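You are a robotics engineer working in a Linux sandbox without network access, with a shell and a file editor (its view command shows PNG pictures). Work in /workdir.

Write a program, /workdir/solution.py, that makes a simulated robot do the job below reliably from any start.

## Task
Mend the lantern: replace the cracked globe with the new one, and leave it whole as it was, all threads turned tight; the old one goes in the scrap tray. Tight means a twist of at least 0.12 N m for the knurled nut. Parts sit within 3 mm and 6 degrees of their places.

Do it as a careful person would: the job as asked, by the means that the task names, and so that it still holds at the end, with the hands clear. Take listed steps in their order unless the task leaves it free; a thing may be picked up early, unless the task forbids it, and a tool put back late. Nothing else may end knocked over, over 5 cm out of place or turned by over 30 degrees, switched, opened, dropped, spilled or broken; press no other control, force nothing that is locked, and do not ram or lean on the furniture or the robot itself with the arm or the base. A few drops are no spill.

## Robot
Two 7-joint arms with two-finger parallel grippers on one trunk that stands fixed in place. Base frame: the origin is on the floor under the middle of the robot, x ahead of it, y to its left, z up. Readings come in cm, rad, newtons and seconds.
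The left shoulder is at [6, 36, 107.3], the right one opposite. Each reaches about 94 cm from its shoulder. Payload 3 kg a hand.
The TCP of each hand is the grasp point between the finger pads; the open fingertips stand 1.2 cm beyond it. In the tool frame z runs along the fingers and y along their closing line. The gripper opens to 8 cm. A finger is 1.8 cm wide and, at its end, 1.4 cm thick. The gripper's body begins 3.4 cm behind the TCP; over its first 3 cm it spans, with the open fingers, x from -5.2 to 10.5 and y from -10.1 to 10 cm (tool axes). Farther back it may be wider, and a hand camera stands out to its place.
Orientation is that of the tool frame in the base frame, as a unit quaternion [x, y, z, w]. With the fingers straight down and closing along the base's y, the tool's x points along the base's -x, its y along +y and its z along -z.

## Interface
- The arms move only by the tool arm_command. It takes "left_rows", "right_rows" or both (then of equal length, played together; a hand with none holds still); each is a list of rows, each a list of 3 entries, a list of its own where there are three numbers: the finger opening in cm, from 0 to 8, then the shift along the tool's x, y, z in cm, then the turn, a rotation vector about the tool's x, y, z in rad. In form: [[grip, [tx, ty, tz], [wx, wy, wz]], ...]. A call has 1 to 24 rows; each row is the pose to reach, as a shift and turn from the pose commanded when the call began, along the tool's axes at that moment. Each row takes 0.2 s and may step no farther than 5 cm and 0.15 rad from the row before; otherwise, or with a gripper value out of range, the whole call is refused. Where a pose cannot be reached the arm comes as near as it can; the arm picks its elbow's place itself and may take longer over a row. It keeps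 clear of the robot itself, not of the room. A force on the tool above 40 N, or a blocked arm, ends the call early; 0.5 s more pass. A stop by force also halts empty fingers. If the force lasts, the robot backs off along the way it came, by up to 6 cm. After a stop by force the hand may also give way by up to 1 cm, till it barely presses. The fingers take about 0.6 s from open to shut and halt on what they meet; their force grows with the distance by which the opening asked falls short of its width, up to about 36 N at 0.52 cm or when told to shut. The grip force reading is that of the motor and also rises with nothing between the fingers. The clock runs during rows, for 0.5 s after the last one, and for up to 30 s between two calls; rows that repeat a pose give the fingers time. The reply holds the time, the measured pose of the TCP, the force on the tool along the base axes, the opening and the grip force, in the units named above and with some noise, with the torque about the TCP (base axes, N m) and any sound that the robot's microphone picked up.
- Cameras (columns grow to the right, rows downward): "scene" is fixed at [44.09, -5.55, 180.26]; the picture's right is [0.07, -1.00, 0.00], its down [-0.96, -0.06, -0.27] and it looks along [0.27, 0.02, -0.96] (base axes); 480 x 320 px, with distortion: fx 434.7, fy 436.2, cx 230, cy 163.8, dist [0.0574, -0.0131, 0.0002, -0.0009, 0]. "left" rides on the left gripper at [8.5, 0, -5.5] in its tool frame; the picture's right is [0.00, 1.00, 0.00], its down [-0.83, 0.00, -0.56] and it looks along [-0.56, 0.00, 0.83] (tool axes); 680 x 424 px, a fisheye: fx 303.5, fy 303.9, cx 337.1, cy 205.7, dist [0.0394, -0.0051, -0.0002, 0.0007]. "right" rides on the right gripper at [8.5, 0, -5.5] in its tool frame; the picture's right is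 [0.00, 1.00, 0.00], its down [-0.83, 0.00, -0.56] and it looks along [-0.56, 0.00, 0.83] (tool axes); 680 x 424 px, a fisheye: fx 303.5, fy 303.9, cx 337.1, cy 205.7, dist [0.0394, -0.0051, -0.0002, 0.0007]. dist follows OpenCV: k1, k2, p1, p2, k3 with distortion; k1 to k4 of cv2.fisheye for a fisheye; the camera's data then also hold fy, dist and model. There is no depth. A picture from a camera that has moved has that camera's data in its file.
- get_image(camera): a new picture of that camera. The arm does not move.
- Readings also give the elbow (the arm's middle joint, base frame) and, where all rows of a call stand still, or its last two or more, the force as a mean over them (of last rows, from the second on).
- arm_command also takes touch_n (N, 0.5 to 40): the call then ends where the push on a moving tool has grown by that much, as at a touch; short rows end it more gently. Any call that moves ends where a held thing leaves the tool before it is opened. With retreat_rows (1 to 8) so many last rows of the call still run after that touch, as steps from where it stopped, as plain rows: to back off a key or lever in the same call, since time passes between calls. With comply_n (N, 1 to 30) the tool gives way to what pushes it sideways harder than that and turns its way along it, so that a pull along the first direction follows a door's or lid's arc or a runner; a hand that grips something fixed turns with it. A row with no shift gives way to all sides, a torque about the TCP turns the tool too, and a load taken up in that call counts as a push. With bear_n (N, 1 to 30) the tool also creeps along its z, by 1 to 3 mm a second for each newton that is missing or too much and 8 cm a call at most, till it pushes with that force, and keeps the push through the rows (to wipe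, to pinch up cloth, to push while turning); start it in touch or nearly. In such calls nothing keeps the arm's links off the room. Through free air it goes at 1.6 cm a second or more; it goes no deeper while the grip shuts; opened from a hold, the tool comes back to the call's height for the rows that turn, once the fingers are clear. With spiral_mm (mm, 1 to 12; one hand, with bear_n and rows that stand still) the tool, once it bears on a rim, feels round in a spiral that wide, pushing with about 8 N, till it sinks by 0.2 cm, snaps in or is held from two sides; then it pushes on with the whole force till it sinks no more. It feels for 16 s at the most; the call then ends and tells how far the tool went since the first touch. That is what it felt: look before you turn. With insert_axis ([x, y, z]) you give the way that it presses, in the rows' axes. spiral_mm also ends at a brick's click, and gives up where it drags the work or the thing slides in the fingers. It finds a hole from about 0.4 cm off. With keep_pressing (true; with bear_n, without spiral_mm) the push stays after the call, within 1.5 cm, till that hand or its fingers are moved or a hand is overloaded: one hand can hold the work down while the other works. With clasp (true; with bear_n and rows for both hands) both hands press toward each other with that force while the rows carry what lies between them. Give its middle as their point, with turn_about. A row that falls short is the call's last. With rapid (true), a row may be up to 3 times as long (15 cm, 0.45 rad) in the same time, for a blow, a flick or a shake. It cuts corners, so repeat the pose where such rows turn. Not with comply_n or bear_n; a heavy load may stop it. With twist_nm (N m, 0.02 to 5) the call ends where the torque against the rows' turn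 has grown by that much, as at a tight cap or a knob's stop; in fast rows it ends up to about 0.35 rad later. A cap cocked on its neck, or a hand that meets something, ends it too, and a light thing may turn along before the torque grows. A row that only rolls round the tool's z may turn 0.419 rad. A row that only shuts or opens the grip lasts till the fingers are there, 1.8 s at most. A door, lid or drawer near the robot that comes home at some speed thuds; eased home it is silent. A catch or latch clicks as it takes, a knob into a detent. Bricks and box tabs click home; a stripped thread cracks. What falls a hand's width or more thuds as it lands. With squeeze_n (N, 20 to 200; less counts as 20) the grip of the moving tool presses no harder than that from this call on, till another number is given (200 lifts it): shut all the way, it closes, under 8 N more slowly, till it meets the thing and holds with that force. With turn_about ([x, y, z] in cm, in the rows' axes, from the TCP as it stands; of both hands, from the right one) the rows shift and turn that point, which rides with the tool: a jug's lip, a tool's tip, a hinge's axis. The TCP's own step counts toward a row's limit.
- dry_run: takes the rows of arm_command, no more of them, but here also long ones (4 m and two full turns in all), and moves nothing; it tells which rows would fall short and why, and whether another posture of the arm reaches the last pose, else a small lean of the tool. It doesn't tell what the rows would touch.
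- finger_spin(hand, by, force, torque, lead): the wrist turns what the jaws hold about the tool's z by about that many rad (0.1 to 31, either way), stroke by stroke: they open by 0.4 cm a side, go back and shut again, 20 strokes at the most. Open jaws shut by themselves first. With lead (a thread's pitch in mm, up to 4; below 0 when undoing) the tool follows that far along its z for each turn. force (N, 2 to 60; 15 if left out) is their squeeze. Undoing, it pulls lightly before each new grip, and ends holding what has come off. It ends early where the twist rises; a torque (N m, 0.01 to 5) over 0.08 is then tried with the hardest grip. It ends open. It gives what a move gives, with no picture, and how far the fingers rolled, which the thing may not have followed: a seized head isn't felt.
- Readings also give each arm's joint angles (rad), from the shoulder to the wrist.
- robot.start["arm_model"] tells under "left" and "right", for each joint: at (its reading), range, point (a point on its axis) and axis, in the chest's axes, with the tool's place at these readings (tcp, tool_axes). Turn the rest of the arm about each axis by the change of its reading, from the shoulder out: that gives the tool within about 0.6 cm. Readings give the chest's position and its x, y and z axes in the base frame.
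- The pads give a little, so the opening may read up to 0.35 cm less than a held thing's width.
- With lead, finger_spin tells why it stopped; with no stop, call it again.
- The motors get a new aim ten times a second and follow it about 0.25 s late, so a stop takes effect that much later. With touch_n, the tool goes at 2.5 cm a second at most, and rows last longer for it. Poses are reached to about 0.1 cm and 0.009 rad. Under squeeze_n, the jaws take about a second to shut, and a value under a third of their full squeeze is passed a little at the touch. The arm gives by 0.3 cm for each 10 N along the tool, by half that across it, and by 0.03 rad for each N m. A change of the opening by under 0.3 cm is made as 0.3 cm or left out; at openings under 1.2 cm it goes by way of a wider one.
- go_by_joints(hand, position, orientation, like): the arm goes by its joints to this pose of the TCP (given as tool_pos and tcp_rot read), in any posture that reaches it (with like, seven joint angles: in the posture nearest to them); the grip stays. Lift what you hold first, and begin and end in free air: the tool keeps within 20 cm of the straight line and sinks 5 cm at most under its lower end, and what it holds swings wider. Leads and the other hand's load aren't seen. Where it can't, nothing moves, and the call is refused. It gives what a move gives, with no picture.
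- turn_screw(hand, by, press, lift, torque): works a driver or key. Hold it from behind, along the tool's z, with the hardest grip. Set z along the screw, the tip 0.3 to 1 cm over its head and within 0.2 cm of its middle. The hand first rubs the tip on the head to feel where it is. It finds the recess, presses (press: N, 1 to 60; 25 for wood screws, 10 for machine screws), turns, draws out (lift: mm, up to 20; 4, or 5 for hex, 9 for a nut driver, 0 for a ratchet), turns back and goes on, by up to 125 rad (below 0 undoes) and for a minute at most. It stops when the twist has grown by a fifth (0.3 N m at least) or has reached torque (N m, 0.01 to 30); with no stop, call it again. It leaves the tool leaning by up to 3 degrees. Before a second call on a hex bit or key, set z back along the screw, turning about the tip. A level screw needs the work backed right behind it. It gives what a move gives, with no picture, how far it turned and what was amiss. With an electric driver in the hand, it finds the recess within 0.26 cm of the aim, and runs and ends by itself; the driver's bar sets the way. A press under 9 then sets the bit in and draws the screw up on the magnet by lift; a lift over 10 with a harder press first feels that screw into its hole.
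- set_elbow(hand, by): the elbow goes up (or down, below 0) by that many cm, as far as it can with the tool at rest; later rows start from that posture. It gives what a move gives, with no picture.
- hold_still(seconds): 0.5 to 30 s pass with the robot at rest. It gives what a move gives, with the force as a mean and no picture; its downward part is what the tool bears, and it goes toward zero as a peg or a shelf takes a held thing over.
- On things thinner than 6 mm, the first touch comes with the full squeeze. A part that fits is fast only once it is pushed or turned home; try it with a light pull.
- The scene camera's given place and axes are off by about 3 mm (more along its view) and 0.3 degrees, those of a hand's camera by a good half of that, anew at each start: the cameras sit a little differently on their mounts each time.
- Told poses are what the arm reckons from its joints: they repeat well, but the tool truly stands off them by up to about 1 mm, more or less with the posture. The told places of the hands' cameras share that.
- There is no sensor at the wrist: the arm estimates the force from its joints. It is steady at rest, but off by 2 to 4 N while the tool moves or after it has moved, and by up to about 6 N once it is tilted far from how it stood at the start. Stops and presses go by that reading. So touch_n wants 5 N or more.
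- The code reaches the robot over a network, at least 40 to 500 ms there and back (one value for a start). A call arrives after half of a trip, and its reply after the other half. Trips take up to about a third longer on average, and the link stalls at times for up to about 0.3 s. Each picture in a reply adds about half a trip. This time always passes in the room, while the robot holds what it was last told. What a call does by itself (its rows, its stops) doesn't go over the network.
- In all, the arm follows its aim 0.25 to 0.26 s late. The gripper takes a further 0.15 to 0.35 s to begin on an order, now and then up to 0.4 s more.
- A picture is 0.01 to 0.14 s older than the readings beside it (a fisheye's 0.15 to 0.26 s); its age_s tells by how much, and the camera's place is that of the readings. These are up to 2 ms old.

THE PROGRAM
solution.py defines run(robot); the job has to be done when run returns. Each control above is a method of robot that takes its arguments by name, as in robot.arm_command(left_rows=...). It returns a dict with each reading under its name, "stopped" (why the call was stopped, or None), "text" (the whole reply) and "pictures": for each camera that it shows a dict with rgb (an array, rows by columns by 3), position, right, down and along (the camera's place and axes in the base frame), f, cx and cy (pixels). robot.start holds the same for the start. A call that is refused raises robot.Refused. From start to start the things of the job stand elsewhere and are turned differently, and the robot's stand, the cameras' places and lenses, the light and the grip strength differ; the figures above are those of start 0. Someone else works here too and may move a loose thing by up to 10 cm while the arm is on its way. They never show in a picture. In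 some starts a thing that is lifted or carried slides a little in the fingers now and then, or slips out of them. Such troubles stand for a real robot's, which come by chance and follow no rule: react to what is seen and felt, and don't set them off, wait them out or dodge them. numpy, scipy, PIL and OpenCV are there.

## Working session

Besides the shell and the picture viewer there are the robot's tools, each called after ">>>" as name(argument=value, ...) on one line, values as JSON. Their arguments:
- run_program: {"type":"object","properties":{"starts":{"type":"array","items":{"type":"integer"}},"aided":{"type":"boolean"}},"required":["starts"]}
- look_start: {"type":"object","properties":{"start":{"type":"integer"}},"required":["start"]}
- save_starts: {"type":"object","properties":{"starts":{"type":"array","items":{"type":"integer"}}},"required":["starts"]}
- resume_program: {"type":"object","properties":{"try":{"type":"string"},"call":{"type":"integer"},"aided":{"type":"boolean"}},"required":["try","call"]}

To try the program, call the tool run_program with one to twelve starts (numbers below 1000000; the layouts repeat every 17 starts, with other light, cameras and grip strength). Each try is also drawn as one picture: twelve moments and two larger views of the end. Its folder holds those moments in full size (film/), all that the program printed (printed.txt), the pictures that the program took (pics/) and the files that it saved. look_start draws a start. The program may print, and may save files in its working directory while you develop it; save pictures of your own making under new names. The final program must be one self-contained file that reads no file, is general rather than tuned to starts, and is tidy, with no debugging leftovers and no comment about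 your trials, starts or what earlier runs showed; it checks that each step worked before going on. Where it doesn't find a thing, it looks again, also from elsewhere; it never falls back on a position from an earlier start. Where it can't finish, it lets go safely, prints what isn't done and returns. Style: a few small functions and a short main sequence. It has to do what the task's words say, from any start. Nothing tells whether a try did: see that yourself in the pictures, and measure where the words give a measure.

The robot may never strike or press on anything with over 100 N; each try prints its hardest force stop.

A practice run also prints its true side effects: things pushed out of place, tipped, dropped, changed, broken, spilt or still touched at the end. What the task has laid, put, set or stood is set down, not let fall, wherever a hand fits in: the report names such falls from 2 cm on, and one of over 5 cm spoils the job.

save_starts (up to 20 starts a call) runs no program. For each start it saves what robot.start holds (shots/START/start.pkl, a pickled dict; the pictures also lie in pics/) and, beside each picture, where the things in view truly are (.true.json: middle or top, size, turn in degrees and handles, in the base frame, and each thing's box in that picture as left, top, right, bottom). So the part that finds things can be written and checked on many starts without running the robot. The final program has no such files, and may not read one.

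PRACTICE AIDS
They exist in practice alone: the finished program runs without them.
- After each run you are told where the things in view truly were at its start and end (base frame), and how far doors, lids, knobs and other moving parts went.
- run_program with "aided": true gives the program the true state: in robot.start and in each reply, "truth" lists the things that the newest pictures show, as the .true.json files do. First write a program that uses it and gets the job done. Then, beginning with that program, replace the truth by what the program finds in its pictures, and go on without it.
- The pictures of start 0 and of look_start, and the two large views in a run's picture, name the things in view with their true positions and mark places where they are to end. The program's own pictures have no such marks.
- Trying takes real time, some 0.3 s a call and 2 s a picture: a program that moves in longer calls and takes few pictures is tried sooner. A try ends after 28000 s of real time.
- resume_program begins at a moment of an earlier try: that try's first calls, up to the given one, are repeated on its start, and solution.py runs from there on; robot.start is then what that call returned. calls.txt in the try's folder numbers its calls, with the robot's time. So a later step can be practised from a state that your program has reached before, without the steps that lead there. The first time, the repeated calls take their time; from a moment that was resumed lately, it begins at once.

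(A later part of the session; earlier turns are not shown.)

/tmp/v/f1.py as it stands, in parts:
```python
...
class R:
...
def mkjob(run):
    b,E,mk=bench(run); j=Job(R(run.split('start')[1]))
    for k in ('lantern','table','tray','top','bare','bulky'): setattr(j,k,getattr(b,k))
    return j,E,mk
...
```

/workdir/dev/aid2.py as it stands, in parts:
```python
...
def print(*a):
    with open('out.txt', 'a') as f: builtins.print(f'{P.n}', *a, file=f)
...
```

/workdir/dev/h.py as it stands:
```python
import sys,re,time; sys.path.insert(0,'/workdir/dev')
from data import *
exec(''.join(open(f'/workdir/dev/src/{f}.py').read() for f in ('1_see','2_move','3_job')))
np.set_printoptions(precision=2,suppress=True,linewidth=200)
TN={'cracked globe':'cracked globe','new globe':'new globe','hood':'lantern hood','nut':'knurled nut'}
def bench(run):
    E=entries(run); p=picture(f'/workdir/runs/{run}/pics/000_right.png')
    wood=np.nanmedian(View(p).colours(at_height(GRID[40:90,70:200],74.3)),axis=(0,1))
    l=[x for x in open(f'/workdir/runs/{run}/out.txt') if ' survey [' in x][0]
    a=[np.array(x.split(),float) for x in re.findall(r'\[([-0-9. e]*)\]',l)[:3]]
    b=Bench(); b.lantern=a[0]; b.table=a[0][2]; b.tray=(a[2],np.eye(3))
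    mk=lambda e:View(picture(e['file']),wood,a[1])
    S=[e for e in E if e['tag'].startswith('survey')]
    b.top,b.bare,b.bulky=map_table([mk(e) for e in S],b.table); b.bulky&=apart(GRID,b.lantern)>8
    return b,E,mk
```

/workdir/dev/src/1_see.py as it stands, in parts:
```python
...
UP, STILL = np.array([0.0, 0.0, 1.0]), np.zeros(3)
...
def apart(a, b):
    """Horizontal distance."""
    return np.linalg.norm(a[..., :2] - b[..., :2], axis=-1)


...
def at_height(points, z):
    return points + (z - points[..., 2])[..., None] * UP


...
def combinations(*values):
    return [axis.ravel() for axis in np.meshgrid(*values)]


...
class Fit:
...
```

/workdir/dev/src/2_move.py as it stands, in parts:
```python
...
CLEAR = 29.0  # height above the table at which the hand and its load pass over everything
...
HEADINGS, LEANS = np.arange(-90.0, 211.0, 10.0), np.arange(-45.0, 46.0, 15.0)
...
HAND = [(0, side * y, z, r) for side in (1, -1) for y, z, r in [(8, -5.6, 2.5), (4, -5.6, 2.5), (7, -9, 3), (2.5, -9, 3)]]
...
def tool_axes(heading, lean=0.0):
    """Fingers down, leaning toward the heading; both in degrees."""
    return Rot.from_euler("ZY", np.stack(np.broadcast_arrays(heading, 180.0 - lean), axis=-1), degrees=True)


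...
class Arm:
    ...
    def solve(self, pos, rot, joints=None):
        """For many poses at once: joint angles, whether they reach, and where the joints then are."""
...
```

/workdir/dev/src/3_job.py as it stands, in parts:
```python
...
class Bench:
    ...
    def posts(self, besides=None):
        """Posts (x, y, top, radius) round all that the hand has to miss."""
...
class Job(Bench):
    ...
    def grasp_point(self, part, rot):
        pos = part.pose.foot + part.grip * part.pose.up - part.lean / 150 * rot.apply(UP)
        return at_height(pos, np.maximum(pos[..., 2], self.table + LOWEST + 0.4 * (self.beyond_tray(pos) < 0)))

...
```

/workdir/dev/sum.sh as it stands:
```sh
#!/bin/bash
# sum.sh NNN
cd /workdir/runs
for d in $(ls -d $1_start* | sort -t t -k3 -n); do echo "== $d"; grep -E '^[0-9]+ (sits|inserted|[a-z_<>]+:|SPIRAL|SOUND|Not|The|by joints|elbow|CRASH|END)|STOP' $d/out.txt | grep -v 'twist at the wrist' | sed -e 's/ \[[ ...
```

```bash
grep -E 'choose grasp' /workdir/runs/020_start12/out.txt; cat > /tmp/v/f3.py <<'E'
exec(open('/tmp/v/f1.py').read().split("if __name__")[0])
def why(j,part,p,leans):
    part.pose=Fit(p,UP)
    heading,lean=combinations(HEADINGS,leans); rot=tool_axes(heading,lean); pos=j.grasp_point(part,rot); posts=j.posts(part)
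    joints=None; ok=np.ones(len(pos),bool); R=[]
    for at in (pos, pos - part.standoff * rot.apply(UP), at_height(pos, np.maximum(pos[:, 2], j.table + CLEAR))):
        joints, reached, points = j.arm.solve(at, rot, joints); ok&=reached
        fingers = [(0, side * (8 / 2 + y), z, r) for side in (1, -1) for y, z, r in [(0.7, 0.2, 1.2), (2.3, -2.2, 1.8)]]
        hand, elbow, wrist = np.array(fingers + HAND), points[:, 3], points[:, 4]
        balls = np.stack([at + rot.apply(ball) for ball in hand[:, :3]] + list(np.linspace(wrist, elbow, 7)[:4]), 1)
        radii= np.r_[hand[:, 3], 6, 6, 6.5, 7]
        gaps = np.array([np.hypot((apart(balls, post) - post[3]).clip(0), (balls[..., 2] - post[2]).clip(0)) for post in posts])-radii
        R.append((gaps,balls,joints))
    for k in np.flatnonzero(ok):
        g=np.array([r[0][:,k] for r in R]); a,po,ba=np.unravel_index(g.argmin(),g.shape)
        if g.min()>-1.5: print('  ',heading[k],lean[k],'room %.1f'%g.min(),'stage',a,'ball',ba,R[a][1][k,ba].round(1),'post',posts[po].round(1),'low %.1f'%((R[0][1][k,:,2]-radii).min()-j.table),'q4 %.2f q6 %.2f'%tuple(R[0][2][k,[3,5]]))
j,E,mk=mkjob('026_start12'); print('ball list',np.array(HAND)[8:].tolist())
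for p in ((88.7,-13.3),(88.7,-19.3)):
    print(p); why(j,j.new,np.r_[p,j.table],LEANS)
E
cd /tmp/v; python3 f3.py
```

```text
30 choose grasp [ 78.17 -24.01  95.15] (0, 0) [ 0.11  0.63  0.07  1.26 -0.04  1.25  0.19]
128 choose grasp [ 78.17 -24.01  93.2 ] (0, 0) [ 0.12  0.63  0.07  1.26 -0.04  1.25  0.19]
149 choose grasp [ 77.99 -23.9   89.31] (-30, 45) [ 0.84  0.5  -0.72  1.84 -0.59  0.39  1.3 ]
171 choose grasp [ 88.7  -13.22  80.44] (-40, 45) [ 0.57  1.01 -0.39  0.86 -0.44  0.97  1.3 ]
205 choose grasp [ 76.06 -59.06  77.61] (0, 0) [-0.2   0.66 -0.18  1.22  0.11  1.27 -0.37]
234 choose grasp [ 78.84 -44.03  75.57] (0, 0) [-0.07  0.64 -0.06  1.25  0.04  1.25 -0.13]
273 choose grasp [ 78.23 -24.12  95.13] (0, 0) [ 0.11  0.63  0.07  1.26 -0.04  1.25  0.18]
ball list [[-4.0, 0.0, -6.0, 2.5], [8.9, 0.0, -6.3, 2.4], [5.5, 0.0, -8.5, 2.0], [0.0, 0.0, -13.0, 4.6], [0.0, 0.0, -17.0, 5.0], [0.0, 0.0, -21.0, 5.5]]
(88.7, -13.3)
   140.0 -45.0 room 1.7 stage 0 ball 4 [ 80.4 -16.7  84.3] post [ 78.  -24.1  83.4   3.6] low 5.2 q4 0.71 q6 0.80
   150.0 -45.0 room 0.7 stage 0 ball 4 [ 81.1 -18.1  84.3] post [ 78.  -24.1  83.4   3.6] low 5.2 q4 0.95 q6 0.54
   160.0 -45.0 room 0.2 stage 0 ball 4 [ 82.  -19.4  84.3] post [ 78.  -24.1  83.4   3.6] low 5.2 q4 1.07 q6 0.33
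   170.0 -45.0 room 0.3 stage 0 ball 4 [ 83.2 -20.5  84.3] post [ 78.  -24.1  83.4   3.6] low 5.2 q4 1.14 q6 0.16
   180.0 -45.0 room 0.6 stage 0 ball 6 [ 82.1 -20.3  86.7] post [ 78.  -24.1  88.4   2. ] low 5.2 q4 1.18 q6 0.04
   190.0 -45.0 room -1.0 stage 1 ball 4 [ 76.2 -23.6  94.2] post [ 78.  -24.1  94.4   0.4] low 5.2 q4 1.19 q6 -0.02
   200.0 -45.0 room -1.3 stage 1 ball 4 [ 78.2 -25.6  94.2] post [ 78.  -24.1  94.4   0.4] low 5.2 q4 1.19 q6 -0.03
   150.0 -30.0 room 1.1 stage 0 ball 4 [ 82.1 -18.8  85.3] post [ 78.  -24.1  83.4   3.6] low 5.2 q4 0.72 q6 0.78
   160.0 -30.0 room 0.8 stage 0 ball 13 [ 92.8 -14.8  90.3] post [ 96.5 -15.   97.8   0.5] low 5.2 q4 0.88 q6 0.62
   170.0 -30.0 room 0.7 stage 0 ball 13 [ 93.  -14.1  90.3] post [ 96.5 -15.   97.8   0.5] low 5.2 q4 0.97 q6 0.51
   180.0 -30.0 room 0.5 stage 0 ball 13 [ 93.1 -13.3  90.3] post [ 96.5 -13.   97.8   0.5] low 5.2 q4 1.02 q6 0.43
   190.0 -30.0 room 0.6 stage 0 ball 13 [ 93.  -12.5  90.3] post [ 96.5 -13.   97.8   0.5] low 5.2 q4 1.04 q6 0.39
   200.0 -30.0 room 0.5 stage 0 ball 13 [ 92.8 -11.8  90.3] post [ 96.  -10.5  97.8   0.5] low 5.2 q4 1.05 q6 0.38
   210.0 -30.0 room 0.6 stage 0 ball 13 [ 92.5 -11.1  90.3] post [ 96.  -10.5  97.8   0.5] low 5.2 q4 1.03 q6 0.42
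   -30.0 30.0 room 1.1 stage 0 ball 8 [ 82.1 -18.8  85.3] post [ 78.  -24.1  83.4   3.6] low 5.2 q4 0.72 q6 0.78
   -20.0 30.0 room 1.1 stage 0 ball 8 [ 83.2 -19.8  85.3] post [ 78.  -24.1  83.4   3.6] low 5.2 q4 0.88 q6 0.62
   -10.0 30.0 room 1.5 stage 0 ball 8 [ 84.4 -20.7  85.3] post [ 78.  -24.1  83.4   3.6] low 5.2 q4 0.97 q6 0.51
   0.0 30.0 room 1.4 stage 1 ball 8 [ 78.8 -21.3  97.4] post [ 78.  -24.1  94.4   0.4] low 5.2 q4 1.02 q6 0.43
   10.0 30.0 room 1.2 stage 1 ball 8 [ 80.3 -22.9  97.4] post [ 78.  -24.1  94.4   0.4] low 5.2 q4 1.04 q6 0.39
   20.0 30.0 room 1.0 stage 0 ball 13 [ 78.4 -17.1  81.4] post [ 78.  -24.1  83.4   3.6] low 5.2 q4 1.05 q6 0.38
   30.0 30.0 room -0.6 stage 0 ball 13 [ 79.2 -18.8  81.4] post [ 78.  -24.1  83.4   3.6] low 5.2 q4 1.03 q6 0.42
   -40.0 45.0 room 1.7 stage 0 ball 8 [ 80.4 -16.7  84.3] post [ 78.  -24.1  83.4   3.6] low 2.3 q4 0.71 q6 0.80
   -30.0 45.0 room 0.7 stage 0 ball 8 [ 81.1 -18.1  84.3] post [ 78.  -24.1  83.4   3.6] low 2.3 q4 0.95 q6 0.54
   -20.0 45.0 room 0.2 stage 0 ball 8 [ 82.  -19.4  84.3] post [ 78.  -24.1  83.4   3.6] low 2.3 q4 1.07 q6 0.33
   -10.0 45.0 room 0.3 stage 0 ball 8 [ 83.2 -20.5  84.3] post [ 78.  -24.1  83.4   3.6] low 2.3 q4 1.14 q6 0.16
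   0.0 45.0 room 0.6 stage 0 ball 10 [ 82.1 -20.3  86.7] post [ 78.  -24.1  88.4   2. ] low 2.3 q4 1.18 q6 0.04
   10.0 45.0 room -1.0 stage 1 ball 8 [ 76.2 -23.6  94.2] post [ 78.  -24.1  94.4   0.4] low 2.3 q4 1.19 q6 -0.02
   20.0 45.0 room -1.3 stage 1 ball 8 [ 78.2 -25.6  94.2] post [ 78.  -24.1  94.4   0.4] low 2.3 q4 1.19 q6 -0.03
(88.7, -19.3)
   180.0 -45.0 room -1.4 stage 0 ball 15 [ 79.3 -19.3  89.6] post [ 78.  -24.1  88.4   2. ] low 5.2 q4 1.29 q6 -0.04
   140.0 -30.0 room -1.5 stage 0 ball 6 [ 80.6 -21.7  88.2] post [ 78.  -24.1  88.4   2. ] low 5.2 q4 0.84 q6 0.79
   160.0 -30.0 room -1.1 stage 0 ball 6 [ 81.9 -24.3  88.2] post [ 78.  -24.1  88.4   2. ] low 5.2 q4 1.07 q6 0.50
   170.0 -30.0 room -0.8 stage 1 ball 1 [ 79.5 -24.1  94.4] post [ 78.  -24.1  94.4   0.4] low 5.2 q4 1.12 q6 0.41
   180.0 -30.0 room -0.2 stage 0 ball 16 [ 80.  -19.3  95.1] post [ 78.  -24.1  94.4   0.4] low 5.2 q4 1.16 q6 0.35
   190.0 -30.0 room -1.4 stage 0 ball 16 [ 80.2 -20.8  95.1] post [ 78.  -24.1  94.4   0.4] low 5.2 q4 1.17 q6 0.32
   180.0 -15.0 room -1.3 stage 0 ball 13 [ 95.6 -19.3  88.8] post [ 97.  -20.   97.8   0.5] low 5.2 q4 0.77 q6 0.84
   190.0 -15.0 room -1.4 stage 0 ball 13 [ 95.5 -18.1  88.8] post [ 97.  -18.   97.8   0.5] low 5.2 q4 0.79 q6 0.82
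   200.0 -15.0 room -1.3 stage 0 ball 18 [ 75.3 -22.8  98.2] post [ 78.  -24.1  94.4   0.4] low 5.2 q4 0.78 q6 0.83
   0.0 15.0 room -1.0 stage 0 ball 13 [ 78.4 -19.3  84.2] post [ 78.  -24.1  83.4   3.6] low 5.2 q4 0.77 q6 0.84
   -40.0 30.0 room -1.5 stage 0 ball 10 [ 80.6 -21.7  88.2] post [ 78.  -24.1  88.4   2. ] low 5.2 q4 0.84 q6 0.79
   -20.0 30.0 room -1.1 stage 0 ball 10 [ 81.9 -24.3  88.2] post [ 78.  -24.1  88.4   2. ] low 5.2 q4 1.07 q6 0.50
   -10.0 30.0 room -0.8 stage 1 ball 3 [ 79.5 -24.1  94.4] post [ 78.  -24.1  94.4   0.4] low 5.2 q4 1.12 q6 0.41
   0.0 30.0 room -1.2 stage 0 ball 13 [ 77.7 -19.3  81.4] post [ 78.  -24.1  83.4   3.6] low 5.2 q4 1.16 q6 0.35
   50.0 30.0 room -1.3 stage 0 ball 18 [ 73.6 -26.1  95.8] post [ 78.  -24.1  94.4   0.4] low 5.2 q4 1.01 q6 0.58
   60.0 30.0 room -1.5 stage 0 ball 18 [ 74.9 -27.1  96.5] post [ 78.  -24.1  94.4   0.4] low 5.2 q4 0.89 q6 0.73
   70.0 30.0 room -1.3 stage 0 ball 6 [ 80.5 -21.3  88.2] post [ 78.  -24.1  88.4   2. ] low 5.2 q4 0.66 q6 0.93
```

>>> run_program(starts=[34,35,36,37,38,39,40,41,42,43,44,45], aided=true)

```text
start 34: the program ran to its end; ended at 642 s after 298 calls; force stops 0; side effects: none; picture: runs/027_start34/film.png
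truly, at the start (base frame, cm): new globe middle [68.1, -4.5, 77.7], turned -153.0 degrees; lantern hood middle [73.0, -19.0, 91.6], turned -90.0 degrees; knurled nut middle [73.0, -19.0, 94.7], turned -90.0 degrees; cracked globe middle [73.0, -19.0, 86.6], turned -90.0 degrees; scrap tray top [73.0, 17.0, 74.4], turned -90.0 degrees; gas lantern valve knob middle [68.4, -19.0, 81.2], turned to 0.0 degrees (shut 0.0, open 180.0); scrap tray middle [73.0, 17.0, 75.7], turned -90.0 degrees
truly, at the end (base frame, cm): new globe middle [73.1, -19.1, 86.6], turned -164.0 degrees; lantern hood middle [73.1, -19.1, 91.6], turned 119.0 degrees; knurled nut middle [73.1, -19.0, 94.7], turned -180.0 degrees; cracked globe middle [73.1, 17.5, 78.1], turned -51.0 degrees; scrap tray top [73.0, 17.0, 74.4], turned -90.0 degrees; gas lantern valve knob middle [68.5, -19.2, 81.2], turned to 0.0 degrees (shut 0.0, open 180.0); gas lantern middle [73.1, -19.0, 84.2], turned -88.0 degrees
truly, parts that move: gas lantern valve knob turns from 0 (shut) to 180 (open) degrees: 0 at the start, 0 to 0 on the way, 0 at the end

start 35: the program ran to its end; ended at 691 s after 290 calls; force stops 0; side effects: none; picture: runs/027_start35/film.png
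truly, at the start (base frame, cm): new globe middle [74.3, 1.4, 77.7], turned -31.0 degrees; lantern hood middle [73.0, -14.0, 91.6], turned -90.0 degrees; knurled nut middle [73.0, -14.0, 94.7], turned -90.0 degrees; cracked globe middle [73.0, -14.0, 86.6], turned -90.0 degrees; scrap tray top [73.0, 22.0, 74.4], turned -90.0 degrees; gas lantern valve knob middle [68.4, -14.0, 81.2], turned to 0.0 degrees (shut 0.0, open 180.0)
truly, at the end (base frame, cm): new globe middle [73.3, -14.3, 86.6], turned -26.0 degrees; lantern hood middle [73.3, -14.3, 91.6], turned 152.0 degrees; knurled nut middle [73.3, -14.3, 94.7], turned -124.0 degrees; cracked globe middle [73.5, 22.0, 78.1], turned -59.0 degrees; scrap tray top [73.0, 22.0, 74.4], turned -90.0 degrees; gas lantern valve knob middle [68.7, -14.4, 81.2], turned to 0.0 degrees (shut 0.0, open 180.0); gas lantern middle [73.3, -14.3, 84.2], turned -89.0 degrees
truly, parts that move: gas lantern valve knob turns from 0 (shut) to 180 (open) degrees: 0 at the start, 0 to 0 on the way, 0 at the end

start 36: the program ran to its end; ended at 668 s after 289 calls; force stops 0; side effects: none; picture: runs/027_start36/film.png
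truly, at the start (base frame, cm): new globe middle [72.2, 2.1, 77.7], turned 175.0 degrees; lantern hood middle [73.0, -14.0, 91.6], turned -90.0 degrees; knurled nut middle [73.0, -14.0, 94.7], turned -90.0 degrees; cracked globe middle [73.0, -14.0, 86.6], turned -90.0 degrees; scrap tray top [73.0, 22.0, 74.4], turned -90.0 degrees; gas lantern valve knob middle [68.4, -14.0, 81.2], turned to 0.0 degrees (shut 0.0, open 180.0)
truly, at the end (base frame, cm): new globe middle [73.3, -14.1, 86.6], turned 165.0 degrees; lantern hood middle [73.2, -14.1, 91.6], turned -170.0 degrees; knurled nut middle [73.3, -14.1, 94.7], turned -102.0 degrees; cracked globe middle [73.2, 22.0, 78.1], turned -57.0 degrees; scrap tray top [73.0, 22.0, 74.4], turned -90.0 degrees; gas lantern valve knob middle [68.7, -14.4, 81.2], turned to 0.0 degrees (shut 0.0, open 180.0); gas lantern middle [73.3, -14.1, 84.2], turned -86.0 degrees
truly, parts that move: gas lantern valve knob turns from 0 (shut) to 180 (open) degrees: 0 at the start, 0 to 0 on the way, 0 at the end

start 37: the program ran to its end; ended at 831 s after 340 calls; force stops 0; side effects: none; picture: runs/027_start37/film.png
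truly, at the start (base frame, cm): new globe middle [72.0, -7.7, 77.7], turned -69.0 degrees; lantern hood middle [73.0, -19.0, 91.6], turned -90.0 degrees; knurled nut middle [73.0, -19.0, 94.7], turned -90.0 degrees; cracked globe middle [73.0, -19.0, 86.6], turned -90.0 degrees; scrap tray top [73.0, 17.0, 74.4], turned -90.0 degrees; scrap tray middle [73.0, 17.0, 75.7], turned -90.0 degrees
truly, at the end (base frame, cm): new globe middle [73.2, -19.1, 86.6], turned -82.0 degrees; lantern hood middle [73.2, -19.1, 91.6], turned -98.0 degrees; knurled nut middle [73.2, -19.0, 94.7], turned -110.0 degrees; cracked globe middle [72.9, 17.1, 78.1], turned -50.0 degrees; scrap tray top [73.0, 17.0, 74.4], turned -90.0 degrees; gas lantern valve knob middle [68.6, -19.1, 81.2], turned to 0.0 degrees (shut 0.0, open 180.0); gas lantern middle [73.2, -19.0, 84.2], turned -89.0 degrees
truly, parts that move: gas lantern valve knob turns from 0 (shut) to 180 (open) degrees: 0 at the start, 0 to 0 on the way, 0 at the end

start 38: the program ran to its end; ended at 726 s after 314 calls; force stops 0; side effects: none; picture: runs/027_start38/film.png
truly, at the start (base frame, cm): new globe middle [67.1, 1.0, 77.7], turned 166.0 degrees; lantern hood middle [73.0, -19.0, 91.6], turned -90.0 degrees; knurled nut middle [73.0, -19.0, 94.7], turned -90.0 degrees; cracked globe middle [73.0, -19.0, 86.6], turned -90.0 degrees; scrap tray top [73.0, 17.0, 74.4], turned -90.0 degrees; gas lantern valve knob middle [68.4, -19.0, 81.2], turned to 0.0 degrees (shut 0.0, open 180.0)
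truly, at the end (base frame, cm): new globe middle [73.2, -19.2, 86.6], turned 156.0 degrees; lantern hood middle [73.2, -19.1, 91.6], turned -161.0 degrees; knurled nut middle [73.2, -19.1, 94.7], turned -103.0 degrees; cracked globe middle [73.1, 17.1, 78.1], turned -48.0 degrees; scrap tray top [73.0, 17.0, 74.4], turned -90.0 degrees; gas lantern valve knob middle [68.6, -19.3, 81.2], turned to 0.0 degrees (shut 0.0, open 180.0); gas lantern middle [73.2, -19.1, 84.2], turned -88.0 degrees
truly, parts that move: gas lantern valve knob turns from 0 (shut) to 180 (open) degrees: 0 at the start, 0 to 0 on the way, 0 at the end

start 39: the program ran to its end; ended at 791 s after 361 calls; force stops 0; side effects: none; picture: runs/027_start39/film.png
truly, at the start (base frame, cm): new globe middle [62.0, -2.6, 77.7], turned -100.0 degrees; lantern hood middle [73.0, -19.0, 91.6], turned -90.0 degrees; knurled nut middle [73.0, -19.0, 94.7], turned -90.0 degrees; cracked globe middle [73.0, -19.0, 86.6], turned -90.0 degrees; scrap tray top [73.0, 17.0, 74.4], turned -90.0 degrees; scrap tray middle [73.0, 17.0, 75.7], turned -90.0 degrees
truly, at the end (base frame, cm): new globe middle [73.2, -19.1, 86.6], turned -109.0 degrees; lantern hood middle [73.1, -19.2, 91.6], turned 180.0 degrees; knurled nut middle [73.2, -19.1, 94.7], turned -115.0 degrees; cracked globe middle [73.1, 17.1, 78.1], turned -48.0 degrees; scrap tray top [73.0, 17.0, 74.4], turned -90.0 degrees; gas lantern valve knob middle [68.6, -19.3, 81.2], turned to 0.0 degrees (shut 0.0, open 180.0); gas lantern middle [73.2, -19.1, 84.2], turned -88.0 degrees
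truly, parts that move: gas lantern valve knob turns from 0 (shut) to 180 (open) degrees: 0 at the start, 0 to 0 on the way, 0 at the end

start 40: the program ran to its end; ended at 722 s after 288 calls; force stops 0; side effects: none; picture: runs/027_start40/film.png
truly, at the start (base frame, cm): new globe middle [69.5, 2.5, 77.7], turned 23.0 degrees; lantern hood middle [78.0, -14.0, 91.6], turned -90.0 degrees; knurled nut middle [78.0, -14.0, 94.7], turned -90.0 degrees; cracked globe middle [78.0, -14.0, 86.6], turned -90.0 degrees; scrap tray top [78.0, 22.0, 74.4], turned -90.0 degrees; gas lantern valve knob middle [73.4, -14.0, 81.2], turned to 0.0 degrees (shut 0.0, open 180.0); gas lantern middle [78.0, -14.0, 84.2], turned -90.0 degrees
truly, at the end (base frame, cm): new globe middle [78.2, -14.2, 86.6], turned 13.0 degrees; lantern hood middle [78.3, -14.1, 91.6], turned -137.0 degrees; knurled nut middle [78.3, -14.1, 94.7], turned -87.0 degrees; cracked globe middle [76.1, 19.0, 78.1], turned -57.0 degrees; scrap tray top [78.0, 22.0, 74.4], turned -90.0 degrees; gas lantern valve knob middle [73.7, -14.3, 81.2], turned to 0.0 degrees (shut 0.0, open 180.0); gas lantern middle [78.3, -14.1, 84.2], turned -87.0 degrees
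truly, parts that move: gas lantern valve knob turns from 0 (shut) to 180 (open) degrees: 0 at the start, 0 to 0 on the way, 0 at the end

start 41: the program ran to its end; ended at 809 s after 367 calls; force stops 0; side effects: none; picture: runs/027_start41/film.png
truly, at the start (base frame, cm): new globe middle [77.8, 5.0, 77.7], turned 20.0 degrees; lantern hood middle [73.0, -9.0, 91.6], turned -90.0 degrees; knurled nut middle [73.0, -9.0, 94.7], turned -90.0 degrees; cracked globe middle [73.0, -9.0, 86.6], turned -90.0 degrees; scrap tray top [73.0, 27.0, 74.4], turned -90.0 degrees; gas lantern valve knob middle [68.4, -9.0, 81.2], turned to 0.0 degrees (shut 0.0, open 180.0); gas lantern middle [73.0, -9.0, 84.2], turned -90.0 degrees
truly, at the end (base frame, cm): new globe middle [73.3, -9.0, 86.6], turned 30.0 degrees; lantern hood middle [73.2, -8.9, 91.6], turned -148.0 degrees; knurled nut middle [73.2, -8.9, 94.7], turned 131.0 degrees; cracked globe middle [70.7, 24.0, 78.1], turned -71.0 degrees; scrap tray top [73.0, 27.0, 74.4], turned -90.0 degrees; gas lantern valve knob middle [68.6, -8.9, 81.2], turned to 0.0 degrees (shut 0.0, open 180.0); gas lantern middle [73.2, -8.9, 84.2], turned -90.0 degrees
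truly, parts that move: gas lantern valve knob turns from 0 (shut) to 180 (open) degrees: 0 at the start, 0 to 0 on the way, 0 at the end

start 42: the program ran to its end; ended at 696 s after 302 calls; force stops 0; side effects: none; picture: runs/027_start42/film.png
truly, at the start (base frame, cm): new globe middle [84.3, -10.3, 77.7], turned 85.0 degrees; lantern hood middle [73.0, -24.0, 91.6], turned -90.0 degrees; knurled nut middle [73.0, -24.0, 94.7], turned -90.0 degrees; cracked globe middle [73.0, -24.0, 86.6], turned -90.0 degrees; scrap tray top [73.0, 12.0, 74.4], turned -90.0 degrees; gas lantern valve knob middle [68.4, -24.0, 81.2], turned to 0.0 degrees (shut 0.0, open 180.0); scrap tray middle [73.0, 12.0, 75.7], turned -90.0 degrees
truly, at the end (base frame, cm): new globe middle [73.1, -24.2, 86.6], turned 85.0 degrees; lantern hood middle [73.1, -24.1, 91.6], turned -84.0 degrees; knurled nut middle [73.1, -24.2, 94.7], turned -92.0 degrees; cracked globe middle [73.1, 12.1, 78.1], turned -70.0 degrees; scrap tray top [73.0, 12.0, 74.4], turned -90.0 degrees; gas lantern valve knob middle [68.5, -24.2, 81.2], turned to 0.0 degrees (shut 0.0, open 180.0); gas lantern middle [73.1, -24.2, 84.2], turned -89.0 degrees
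truly, parts that move: gas lantern valve knob turns from 0 (shut) to 180 (open) degrees: 0 at the start, 0 to 0 on the way, 0 at the end

start 43: the program ran to its end; ended at 656 s after 287 calls; force stops 0; side effects: none; picture: runs/027_start43/film.png
truly, at the start (base frame, cm): new globe middle [78.0, -3.0, 77.7], turned 129.0 degrees; lantern hood middle [73.0, -19.0, 91.6], turned -90.0 degrees; knurled nut middle [73.0, -19.0, 94.7], turned -90.0 degrees; cracked globe middle [73.0, -19.0, 86.6], turned -90.0 degrees; scrap tray top [73.0, 17.0, 74.4], turned -90.0 degrees; gas lantern valve knob middle [68.4, -19.0, 81.2], turned to 0.0 degrees (shut 0.0, open 180.0)
truly, at the end (base frame, cm): new globe middle [73.6, -19.0, 86.6], turned 121.0 degrees; lantern hood middle [73.5, -18.9, 91.6], turned 121.0 degrees; knurled nut middle [73.5, -19.0, 94.7], turned -103.0 degrees; cracked globe middle [73.1, 16.9, 78.1], turned -43.0 degrees; scrap tray top [73.0, 17.0, 74.4], turned -90.0 degrees; gas lantern valve knob middle [69.0, -19.7, 81.2], turned to 0.0 degrees (shut 0.0, open 180.0); gas lantern middle [73.5, -19.0, 84.2], turned -80.0 degrees
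truly, parts that move: gas lantern valve knob turns from 0 (shut) to 180 (open) degrees: 0 at the start, 0 to 0 on the way, 0 at the end

start 44: the program ran to its end; ended at 677 s after 314 calls; force stops 0; side effects: none; picture: runs/027_start44/film.png
truly, at the start (base frame, cm): new globe middle [73.4, -3.7, 77.7], turned 108.0 degrees; lantern hood middle [73.0, -24.0, 91.6], turned -90.0 degrees; knurled nut middle [73.0, -24.0, 94.7], turned -90.0 degrees; cracked globe middle [73.0, -24.0, 86.6], turned -90.0 degrees; scrap tray top [73.0, 12.0, 74.4], turned -90.0 degrees; gas lantern valve knob middle [68.4, -24.0, 81.2], turned to 0.0 degrees (shut 0.0, open 180.0); gas lantern middle [73.0, -24.0, 84.2], turned -90.0 degrees
truly, at the end (base frame, cm): new globe middle [73.4, -24.3, 86.6], turned 99.0 degrees; lantern hood middle [73.5, -24.3, 91.6], turned -164.0 degrees; knurled nut middle [73.4, -24.3, 94.7], turned -103.0 degrees; cracked globe middle [73.1, 12.4, 78.1], turned -48.0 degrees; scrap tray top [73.0, 12.0, 74.4], turned -90.0 degrees; gas lantern valve knob middle [68.8, -24.6, 81.2], turned to 0.0 degrees (shut 0.0, open 180.0); gas lantern middle [73.4, -24.3, 84.2], turned -86.0 degrees
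truly, parts that move: gas lantern valve knob turns from 0 (shut) to 180 (open) degrees: 0 at the start, 0 to 0 on the way, 0 at the end

start 45: the program ran to its end; ended at 653 s after 290 calls; force stops 0; side effects: none; picture: runs/027_start45/film.png
truly, at the start (base frame, cm): new globe middle [74.4, -0.3, 77.7], turned -163.0 degrees; lantern hood middle [78.0, -14.0, 91.6], turned -90.0 degrees; knurled nut middle [78.0, -14.0, 94.7], turned -90.0 degrees; cracked globe middle [78.0, -14.0, 86.6], turned -90.0 degrees; scrap tray top [78.0, 22.0, 74.4], turned -90.0 degrees; gas lantern valve knob middle [73.4, -14.0, 81.2], turned to 0.0 degrees (shut 0.0, open 180.0)
truly, at the end (base frame, cm): new globe middle [78.3, -13.8, 86.6], turned -176.0 degrees; lantern hood middle [78.2, -13.9, 91.6], turned -83.0 degrees; knurled nut middle [78.2, -13.9, 94.7], turned -78.0 degrees; cracked globe middle [76.2, 19.0, 78.1], turned -59.0 degrees; scrap tray top [78.0, 22.0, 74.4], turned -90.0 degrees; gas lantern valve knob middle [73.6, -13.7, 81.2], turned to 0.0 degrees (shut 0.0, open 180.0); gas lantern middle [78.2, -13.9, 84.2], turned -93.0 degrees
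truly, parts that move: gas lantern valve knob turns from 0 (shut) to 180 (open) degrees: 0 at the start, 0 to 0 on the way, 0 at the end
```

```bash
cd /workdir; dev/sum.sh 027 170 40 | grep -vE ' (sits|inserted) '
```

```text
== 027_start34
298 The lantern is mended.
298 END 641.9 cpu 26 
== 027_start35
202 SPIRAL [ 73.23 -14.18  89.98] [73.12, -13.94, 89.45]
290 The lantern is mended.
290 END 691.1 cpu 27 
== 027_start36
289 The lantern is mended.
289 END 667.5 cpu 27 
== 027_start37
179 install: the new globe is not where it was
225 by joints install/fetch/take/grasp/travel/relax [ 56.   -35.99 105.92] [ 0.92 -0.21 -0.89  2.25 -0.18  1.03 -0.56] [ 0.   -0.13 -0.    2.25 -0.    1.02 -0.7 ]
340 The lantern is mended.
340 END 830.6 cpu 35 
== 027_start38
212 install: the hood is not where it was
314 The lantern is mended.
314 END 726.1 cpu 28 
== 027_start39
158 scrap: the cracked globe is not where it was
171 elbow off scrap/locate/close_views 13 [-0.77  0.93  1.11  1.52 -0.3   1.13 -1.48]
202 elbow off install/fetch/take/grasp 12 [ 1.46  0.43 -0.71  2.19 -1.02  0.53  2.06]
256 STOP install/insert stopped in row 6 (right hand): it sank and bears again, or is held from two sides; the commanded pose is now the measured one
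256 SPIRAL [ 73.33 -19.18  95.83] [73.29, -19.2, 93.21]
312 tighten: the nut is still loose
335 tighten: the nut is still loose
361 The lantern is mended.
361 END 791.1 cpu 35 
== 027_start40
288 The lantern is mended.
288 END 721.9 cpu 25 
== 027_start41
181 STOP scrap/take/rise/move stopped in row 5 (right hand): the held thing left the tool; the commanded pose is now the measured one
181 scrap: the cracked globe slipped out of the fingers
193 elbow off scrap/locate/close_views 14 [-0.66  1.03  1.21  1.49 -0.47  1.11 -1.28]
266 STOP install/fetch/take/rise/move stopped in row 6 (right hand): the held thing left the tool; the commanded pose is now the measured one
266 install: the hood slipped out of the fingers
279 elbow off install/locate/close_views 10 [-0.86  0.8   0.79  1.46 -0.31  1.19 -1.83]
367 The lantern is mended.
367 END 809.4 cpu 35 
== 027_start42
302 The lantern is mended.
302 END 695.6 cpu 33 
== 027_start43
287 The lantern is mended.
287 END 656.2 cpu 26 
== 027_start44
209 elbow off install/fetch/take/grasp 10 [-0.78  0.82  0.54  1.54 -0.49  0.92 -0.08]
212 install: the hood is not where it was
225 elbow off install/locate/close_views 11 [-0.93  0.88  0.83  1.36 -0.39  1.26 -1.88]
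264 elbow off install/fetch/take/grasp 11 [-0.65  0.77  0.59  1.72 -0.56  0.82  0.21]
279 elbow off install/insert 12 [-0.61  0.72  1.06  1.53 -0.65  1.28 -1.21]
314 The lantern is mended.
314 END 676.6 cpu 29 
== 027_start45
290 The lantern is mended.
290 END 653.2 cpu 26 
```

```bash
cd /workdir/runs; for s in 34 35 36 37 38 39 40 41 42 43 44 45; do echo "== $s"; grep -E '^[0-9]+ (sits|inserted|spin|pressed)' 027_start$s/out.txt | sed -e 's/ \[[-0-9. ]*\] tilt/ tilt/' -e 's/ true tilt.*//' | cut -c1-140; done | head -150
```

```text
== 34
42 pressed -0.8 L [73.0, -19.0, 84.2] -90.0 0 N [73.0, -19.0, 94.7] 32.0 0
210 inserted new globe [0.02 0.   0.17]
217 sits new globe True [ 0.06 -0.02  0.26] tilt 0.4 sup 0.45 err [0.12 0.09 0.08]
239 inserted hood [ 0.03 -0.03  0.13]
246 sits hood True [0.08 0.01 0.06] tilt 0.7 sup 0.83 err [-0.03  0.1  -0.17]
270 inserted nut [0.1  0.06 0.77]
277 spin 15.882 [73.09, -18.99, 95.37] L [73.1, -19.0, 84.2] -88.0 0 N [73.1, -19.0, 95.0] 252.0 0
278 spin 15.708 [73.07, -19.04, 95.14] L [73.1, -19.0, 84.2] -88.0 0 N [73.1, -19.0, 94.7] 72.0 0
279 spin 2.478 [73.07, -18.95, 95.04] L [73.1, -19.0, 84.2] -88.0 0 N [73.1, -19.0, 94.7] 281.0 0
285 sits nut True [-0.04 -0.06  0.14] tilt 0.2 sup 0.79 err [-0.04 -0.02 -0.14]
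294 pressed 0.45 L [73.1, -19.0, 84.2] -88.0 0 N [73.1, -19.0, 94.7] 268.0 0
295 spin 0.017 [72.98, -18.94, 95.04] L [73.1, -19.0, 84.2] -88.0 0 N [73.1, -19.0, 94.7] 268.0 0
== 35
43 pressed -0.8 L [73.0, -14.0, 84.2] -90.0 0 N [73.0, -14.0, 94.7] 30.0 0
202 inserted new globe [-0.1   0.19  0.16]
209 sits new globe True [-0.    0.13  0.14] tilt 0.3 sup 0.43 err [ 0.18 -0.01  0.08]
231 inserted hood [0.03 0.05 0.06]
238 sits hood True [-0.04  0.02 -0.11] tilt 0.2 sup 0.78 err [ 0.2  -0.02 -0.23]
262 inserted nut [0.01 0.09 0.61]
269 spin 15.882 [73.32, -14.22, 95.86] L [73.3, -14.2, 84.2] -88.0 0 N [73.3, -14.2, 95.0] 354.0 0
270 spin 12.758 [73.3, -14.22, 95.72] L [73.3, -14.2, 84.2] -88.0 0 N [73.3, -14.2, 94.8] 343.0 0
271 spin 6.353 [73.29, -14.21, 95.68] L [73.3, -14.2, 84.2] -88.0 0 N [73.3, -14.2, 94.7] 342.0 0
277 sits nut True [-0.06 -0.05  0.12] tilt 0.2 sup 0.77 err [ 0.16 -0.06 -0.05]
286 pressed 0.45 L [73.3, -14.3, 84.2] -88.0 0 N [73.3, -14.3, 94.7] 324.0 0
287 spin 0.017 [73.49, -14.33, 95.07] L [73.3, -14.3, 84.2] -89.0 0 N [73.3, -14.3, 94.7] 325.0 0
== 36
42 pressed -0.8 L [73.0, -14.0, 84.2] -90.0 0 N [73.0, -14.0, 94.7] 32.0 0
200 inserted new globe [0.03 0.05 0.15]
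207 sits new globe True [0.04 0.   0.2 ] tilt 0.2 sup 0.46 err [-0.04 -0.02  0.18]
230 inserted hood [-0.01  0.07  0.11]
237 sits hood True [-0.1  -0.01 -0.08] tilt 0.2 sup 0.73 err [ 0.08 -0.04 -0.15]
261 inserted nut [ 0.02 -0.03  0.73]
268 spin 15.882 [73.27, -14.16, 95.64] L [73.3, -14.2, 84.2] -86.0 0 N [73.3, -14.2, 95.0] 354.0 0
269 spin 15.882 [73.28, -14.21, 95.48] L [73.3, -14.2, 84.2] -86.0 0 N [73.3, -14.2, 94.7] 166.0 0
270 spin 2.356 [73.36, -14.17, 95.45] L [73.3, -14.2, 84.2] -86.0 0 N [73.3, -14.2, 94.7] 358.0 0
276 sits nut True [-0.04  0.03  0.1 ] tilt 0.4 sup 0.81 err [ 0.   -0.   -0.03]
285 pressed 0.45 L [73.3, -14.1, 84.2] -86.0 0 N [73.3, -14.1, 94.7] 344.0 0
286 spin 0.017 [73.4, -14.17, 95.1] L [73.3, -14.1, 84.2] -86.0 0 N [73.3, -14.1, 94.7] 344.0 0
== 37
42 pressed -0.8 L [73.0, -19.0, 84.2] -90.0 0 N [73.0, -19.0, 94.7] 32.0 0
252 inserted new globe [0.06 0.05 0.14]
259 sits new globe True [ 0.1  -0.06  0.15] tilt 0.1 sup 0.45 err [ 0.01 -0.01  0.11]
281 inserted hood [ 0.   -0.    0.01]
288 sits hood True [-0.01 -0.05 -0.05] tilt 0.6 sup 0.93 err [ 0.05 -0.02 -0.13]
312 inserted nut [0.03 0.04 0.71]
319 spin 9.809 [73.22, -19.09, 95.75] L [73.2, -19.0, 84.2] -89.0 0 N [73.2, -19.0, 95.1] 309.0 0
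320 spin 15.533 [73.25, -19.05, 95.45] L [73.2, -19.0, 84.2] -89.0 0 N [73.2, -19.0, 94.8] 140.0 0
321 spin 8.412 [73.16, -19.05, 95.29] L [73.2, -19.0, 84.2] -89.0 0 N [73.2, -19.0, 94.7] 354.0 0
327 sits nut True [-0.01  0.05  0.15] tilt 0.3 sup 0.77 err [ 0.   -0.07  0.01]
336 pressed 0.45 L [73.2, -19.0, 84.2] -89.0 0 N [73.2, -19.0, 94.7] 339.0 0
337 spin 0.017 [73.31, -19.11, 95.16] L [73.2, -19.0, 84.2] -89.0 0 N [73.2, -19.0, 94.7] 339.0 0
== 38
42 pressed -0.8 L [73.0, -19.0, 84.2] -90.0 0 N [73.0, -19.0, 94.7] 32.0 0
200 inserted new globe [-0.01  0.03  0.17]
207 sits new globe True [ 0.   -0.11  0.17] tilt 0.1 sup 0.46 err [ 0.02 -0.08  0.12]
255 inserted hood [ 0.08 -0.07  0.12]
262 sits hood True [ 0.06 -0.03 -0.06] tilt 0.0 sup 0.83 err [ 0.02  0.   -0.16]
286 inserted nut [0.04 0.04 0.77]
293 spin 12.758 [73.13, -19.06, 95.71] L [73.2, -19.1, 84.2] -87.0 0 N [73.2, -19.1, 95.0] 146.0 0
294 spin 12.584 [73.11, -19.09, 95.43] L [73.2, -19.1, 84.2] -87.0 0 N [73.2, -19.1, 94.8] 147.0 0
295 spin 8.587 [73.13, -19.05, 95.33] L [73.2, -19.1, 84.2] -88.0 0 N [73.2, -19.1, 94.7] 359.0 0
301 sits nut True [0.02 0.01 0.15] tilt 0.4 sup 0.80 err [-0.08 -0.1  -0.  ]
310 pressed 0.45 L [73.2, -19.1, 84.2] -88.0 0 N [73.2, -19.1, 94.7] 345.0 0
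311 spin 0.017 [73.24, -19.17, 95.13] L [73.2, -19.1, 84.2] -88.0 0 N [73.2, -19.1, 94.7] 345.0 0
== 39
41 pressed -0.8 L [73.0, -19.0, 84.2] -90.0 0 N [73.0, -19.0, 94.7] 31.0 0
226 inserted new globe [0.01 0.04 0.24]
233 sits new globe True [ 0.   -0.09  0.22] tilt 0.2 sup 0.47 err [ 0.05 -0.12  0.12]
256 inserted hood [-0.1   0.    0.18]
263 sits hood True [-0.02 -0.08  0.  ] tilt 0.2 sup 0.86 err [ 0.09  0.02 -0.16]
287 inserted nut [ 0.03 -0.05  0.84]
294 spin 16.057 [73.21, -19.06, 95.75] L [73.2, -19.1, 84.2] -88.0 0 N [73.2, -19.1, 95.0] 302.0 0
295 spin 13.265 [73.16, -19.11, 95.56] L [73.2, -19.1, 84.2] -88.0 0 N [73.2, -19.1, 94.8] 262.0 0
296 spin 4.416 [73.17, -19.11, 95.52] L [73.2, -19.1, 84.2] -88.0 0 N [73.2, -19.1, 94.7] 342.0 0
302 sits nut True [-0.09  0.02  0.24] tilt 0.3 sup 0.75 err [-0.02 -0.02  0.03]
311 pressed 0.45 L [73.2, -19.1, 84.2] -88.0 0 N [73.2, -19.1, 94.7] 333.0 0
312 spin 0.209 [73.37, -19.24, 95.16] L [73.2, -19.1, 84.2] -88.0 0 N [73.2, -19.1, 94.7] 333.0 0
334 pressed 0.45 L [73.2, -19.1, 84.2] -88.0 0 N [73.2, -19.1, 94.7] 333.0 0
335 spin 0.209 [73.34, -19.27, 95.01] L [73.2, -19.1, 84.2] -88.0 0 N [73.2, -19.1, 94.7] 333.0 0
357 pressed 0.45 L [73.2, -19.1, 84.2] -88.0 0 N [73.2, -19.1, 94.7] 332.0 0
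358 spin 0.017 [73.36, -19.18, 94.96] L [73.2, -19.1, 84.2] -88.0 0 N [73.2, -19.1, 94.7] 333.0 0
== 40
41 pressed -0.8 L [78.0, -14.0, 84.2] -90.0 0 N [78.0, -14.0, 94.7] 30.0 0
199 inserted new globe [ 0.08 -0.01  0.17]
206 sits new globe True [ 0.15 -0.02  0.34] tilt 0.3 sup 0.44 err [-0.06  0.06  0.23]
229 inserted hood [0.07 0.01 0.15]
236 sits hood True [0.03 0.03 0.01] tilt 0.6 sup 0.95 err [-0.    0.05 -0.15]
260 inserted nut [-0.    0.05  0.72]
267 spin 15.882 [78.22, -14.08, 95.3] L [78.2, -14.1, 84.2] -87.0 0 N [78.2, -14.1, 95.0] 356.0 0
268 spin 12.758 [78.24, -14.19, 94.91] L [78.2, -14.1, 84.2] -87.0 0 N [78.2, -14.1, 94.8] 344.0 0
269 spin 5.445 [78.26, -14.13, 94.8] L [78.3, -14.1, 84.2] -87.0 0 N [78.3, -14.1, 94.7] 9.0 0
275 sits nut True [-0.07  0.04  0.16] tilt 0.2 sup 0.76 err [-0.09 -0.01 -0.05]
284 pressed 0.45 L [78.3, -14.1, 84.2] -87.0 0 N [78.3, -14.1, 94.7] 0.0 0
285 spin 0.017 [78.32, -14.18, 95.15] L [78.3, -14.1, 84.2] -87.0 0 N [78.3, -14.1, 94.7] 0.0 0
== 41
40 pressed -0.8 L [73.0, -9.0, 84.2] -90.0 0 N [73.0, -9.0, 94.7] 31.0 0
248 inserted new globe [0.03 0.12 0.17]
255 sits new globe True [ 0.07 -0.12  0.27] tilt 0.1 sup 0.45 err [-0.09 -0.08  0.22]
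308 inserted hood [ 0.04 -0.08  0.12]
315 sits hood True [-0.04  0.01 -0.11] tilt 0.3 sup 0.80 err [ 0.03 -0.03 -0.21]
339 inserted nut [ 0.   -0.06  0.84]
346 spin 12.758 [73.14, -8.88, 95.54] L [73.2, -8.9, 84.2] -90.0 0 N [73.2, -8.9, 95.1] 50.0 0
347 spin 15.882 [73.16, -8.9, 95.25] L [73.2, -8.9, 84.2] -90.0 0 N [73.2, -8.9, 94.8] 219.0 0
348 spin 5.463 [73.12, -8.85, 95.16] L [73.2, -8.9, 84.2] -90.0 0 N [73.2, -8.9, 94.7] 233.0 0
354 sits nut True [-0.04  0.1   0.21] tilt 0.2 sup 0.73 err [-0.17  0.01  0.06]
363 pressed 0.45 L [73.2, -8.9, 84.2] -90.0 0 N [73.2, -8.9, 94.7] 221.0 0
364 spin 0.035 [73.14, -8.84, 95.34] L [73.2, -8.9, 84.2] -90.0 0 N [73.2, -8.9, 94.7] 221.0 0
== 42
55 pressed -0.8 L [73.0, -24.0, 84.2] -90.0 0 N [73.0, -24.0, 94.7] 45.0 0
213 inserted new globe [0.03 0.08 0.16]
220 sits new globe True [ 0.11 -0.06  0.25] tilt 0.2 sup 0.42 err [-0.04 -0.03  0.13]
243 inserted hood [-0.04  0.03  0.09]
250 sits hood True [-0.01  0.03 -0.07] tilt 0.1 sup 0.89 err [ 0.06 -0.1  -0.25]
274 inserted nut [-0.06  0.01  0.7 ]
281 spin 15.882 [73.08, -24.21, 95.44] L [73.1, -24.2, 84.2] -89.0 0 N [73.1, -24.2, 95.0] 351.0 0
282 spin 15.882 [73.1, -24.2, 95.32] L [73.1, -24.2, 84.2] -89.0 0 N [73.1, -24.2, 94.7] 161.0 0
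283 spin 2.478 [73.1, -24.22, 95.3] L [73.1, -24.2, 84.2] -89.0 0 N [73.1, -24.2, 94.7] 12.0 0
289 sits nut True [-0.08  0.03  0.07] tilt 0.3 sup 0.82 err [ 0.01 -0.07 -0.16]
298 pressed 0.45 L [73.1, -24.2, 84.2] -89.0 0 N [73.1, -24.2, 94.7] 357.0 0
299 spin 0.017 [73.16, -24.28, 95.12] L [73.1, -24.2, 84.2] -89.0 0 N [73.1, -24.2, 94.7] 357.0 0
== 43
41 pressed -0.8 L [73.0, -19.0, 84.2] -90.0 0 N [73.0, -19.0, 94.7] 32.0 0
199 inserted new globe [0.08 0.02 0.15]
206 sits new globe True [ 0.11 -0.04  0.25] tilt 0.3 sup 0.44 err [0.05 0.04 0.07]
228 inserted hood [0.04 0.   0.05]
235 sits hood True [-0.   -0.01 -0.14] tilt 0.2 sup 0.78 err [ 0.22 -0.02 -0.37]
259 inserted nut [-0.02 -0.04  0.75]
266 spin 15.882 [73.57, -19.06, 95.45] L [73.5, -19.0, 84.2] -82.0 0 N [73.5, -19.0, 95.0] 335.0 0
267 spin 15.882 [73.59, -18.99, 95.16] L [73.6, -19.0, 84.2] -82.0 0 N [73.6, -19.0, 94.7] 145.0 0
268 spin 2.374 [73.56, -19.01, 95.15] L [73.5, -19.0, 84.2] -80.0 0 N [73.5, -19.0, 94.7] 350.0 0
274 sits nut True [-0.08  0.02  0.05] tilt 0.2 sup 0.76 err [ 0.19  0.01 -0.24]
283 pressed 0.45 L [73.5, -19.0, 84.2] -80.0 0 N [73.5, -19.0, 94.7] 338.0 0
284 spin 0.017 [73.77, -19.09, 94.94] L [73.5, -19.0, 84.2] -80.0 0 N [73.5, -19.0, 94.7] 337.0 0
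== 44
42 pressed -0.8 L [73.0, -24.0, 84.2] -90.0 0 N [73.0, -24.0, 94.7] 32.0 0
200 inserted new globe [-0.04  0.03  0.14]
207 sits new globe True [ 0.07 -0.07  0.25] tilt 0.1 sup 0.45 err [-0.01  0.09  0.07]
255 inserted hood [-0.07  0.05  0.16]
262 sits hood True [-0.14  0.03  0.04] tilt 0.2 sup 0.86 err [ 0.02  0.2  -0.19]
286 inserted nut [ 0.04 -0.    0.79]
293 spin 15.882 [73.34, -24.23, 95.43] L [73.4, -24.3, 84.2] -86.0 0 N [73.4, -24.3, 95.0] 340.0 0
294 spin 16.057 [73.34, -24.19, 94.98] L [73.4, -24.3, 84.2] -86.0 0 N [73.4, -24.3, 94.7] 141.0 0
295 spin 2.374 [73.3, -24.17, 94.95] L [73.4, -24.3, 84.2] -86.0 0 N [73.4, -24.3, 94.7] 357.0 0
301 sits nut True [-0.06 -0.03  0.08] tilt 0.3 sup 0.80 err [-0.04  0.1  -0.2 ]
310 pressed 0.45 L [73.4, -24.3, 84.2] -86.0 0 N [73.4, -24.3, 94.7] 345.0 0
311 spin 0.017 [73.39, -24.22, 94.95] L [73.4, -24.3, 84.2] -86.0 0 N [73.4, -24.3, 94.7] 343.0 0
== 45
43 pressed -0.8 L [78.0, -14.0, 84.2] -90.0 0 N [78.0, -14.0, 94.7] 44.0 0
201 inserted new globe [-0.02  0.05  0.1 ]
```

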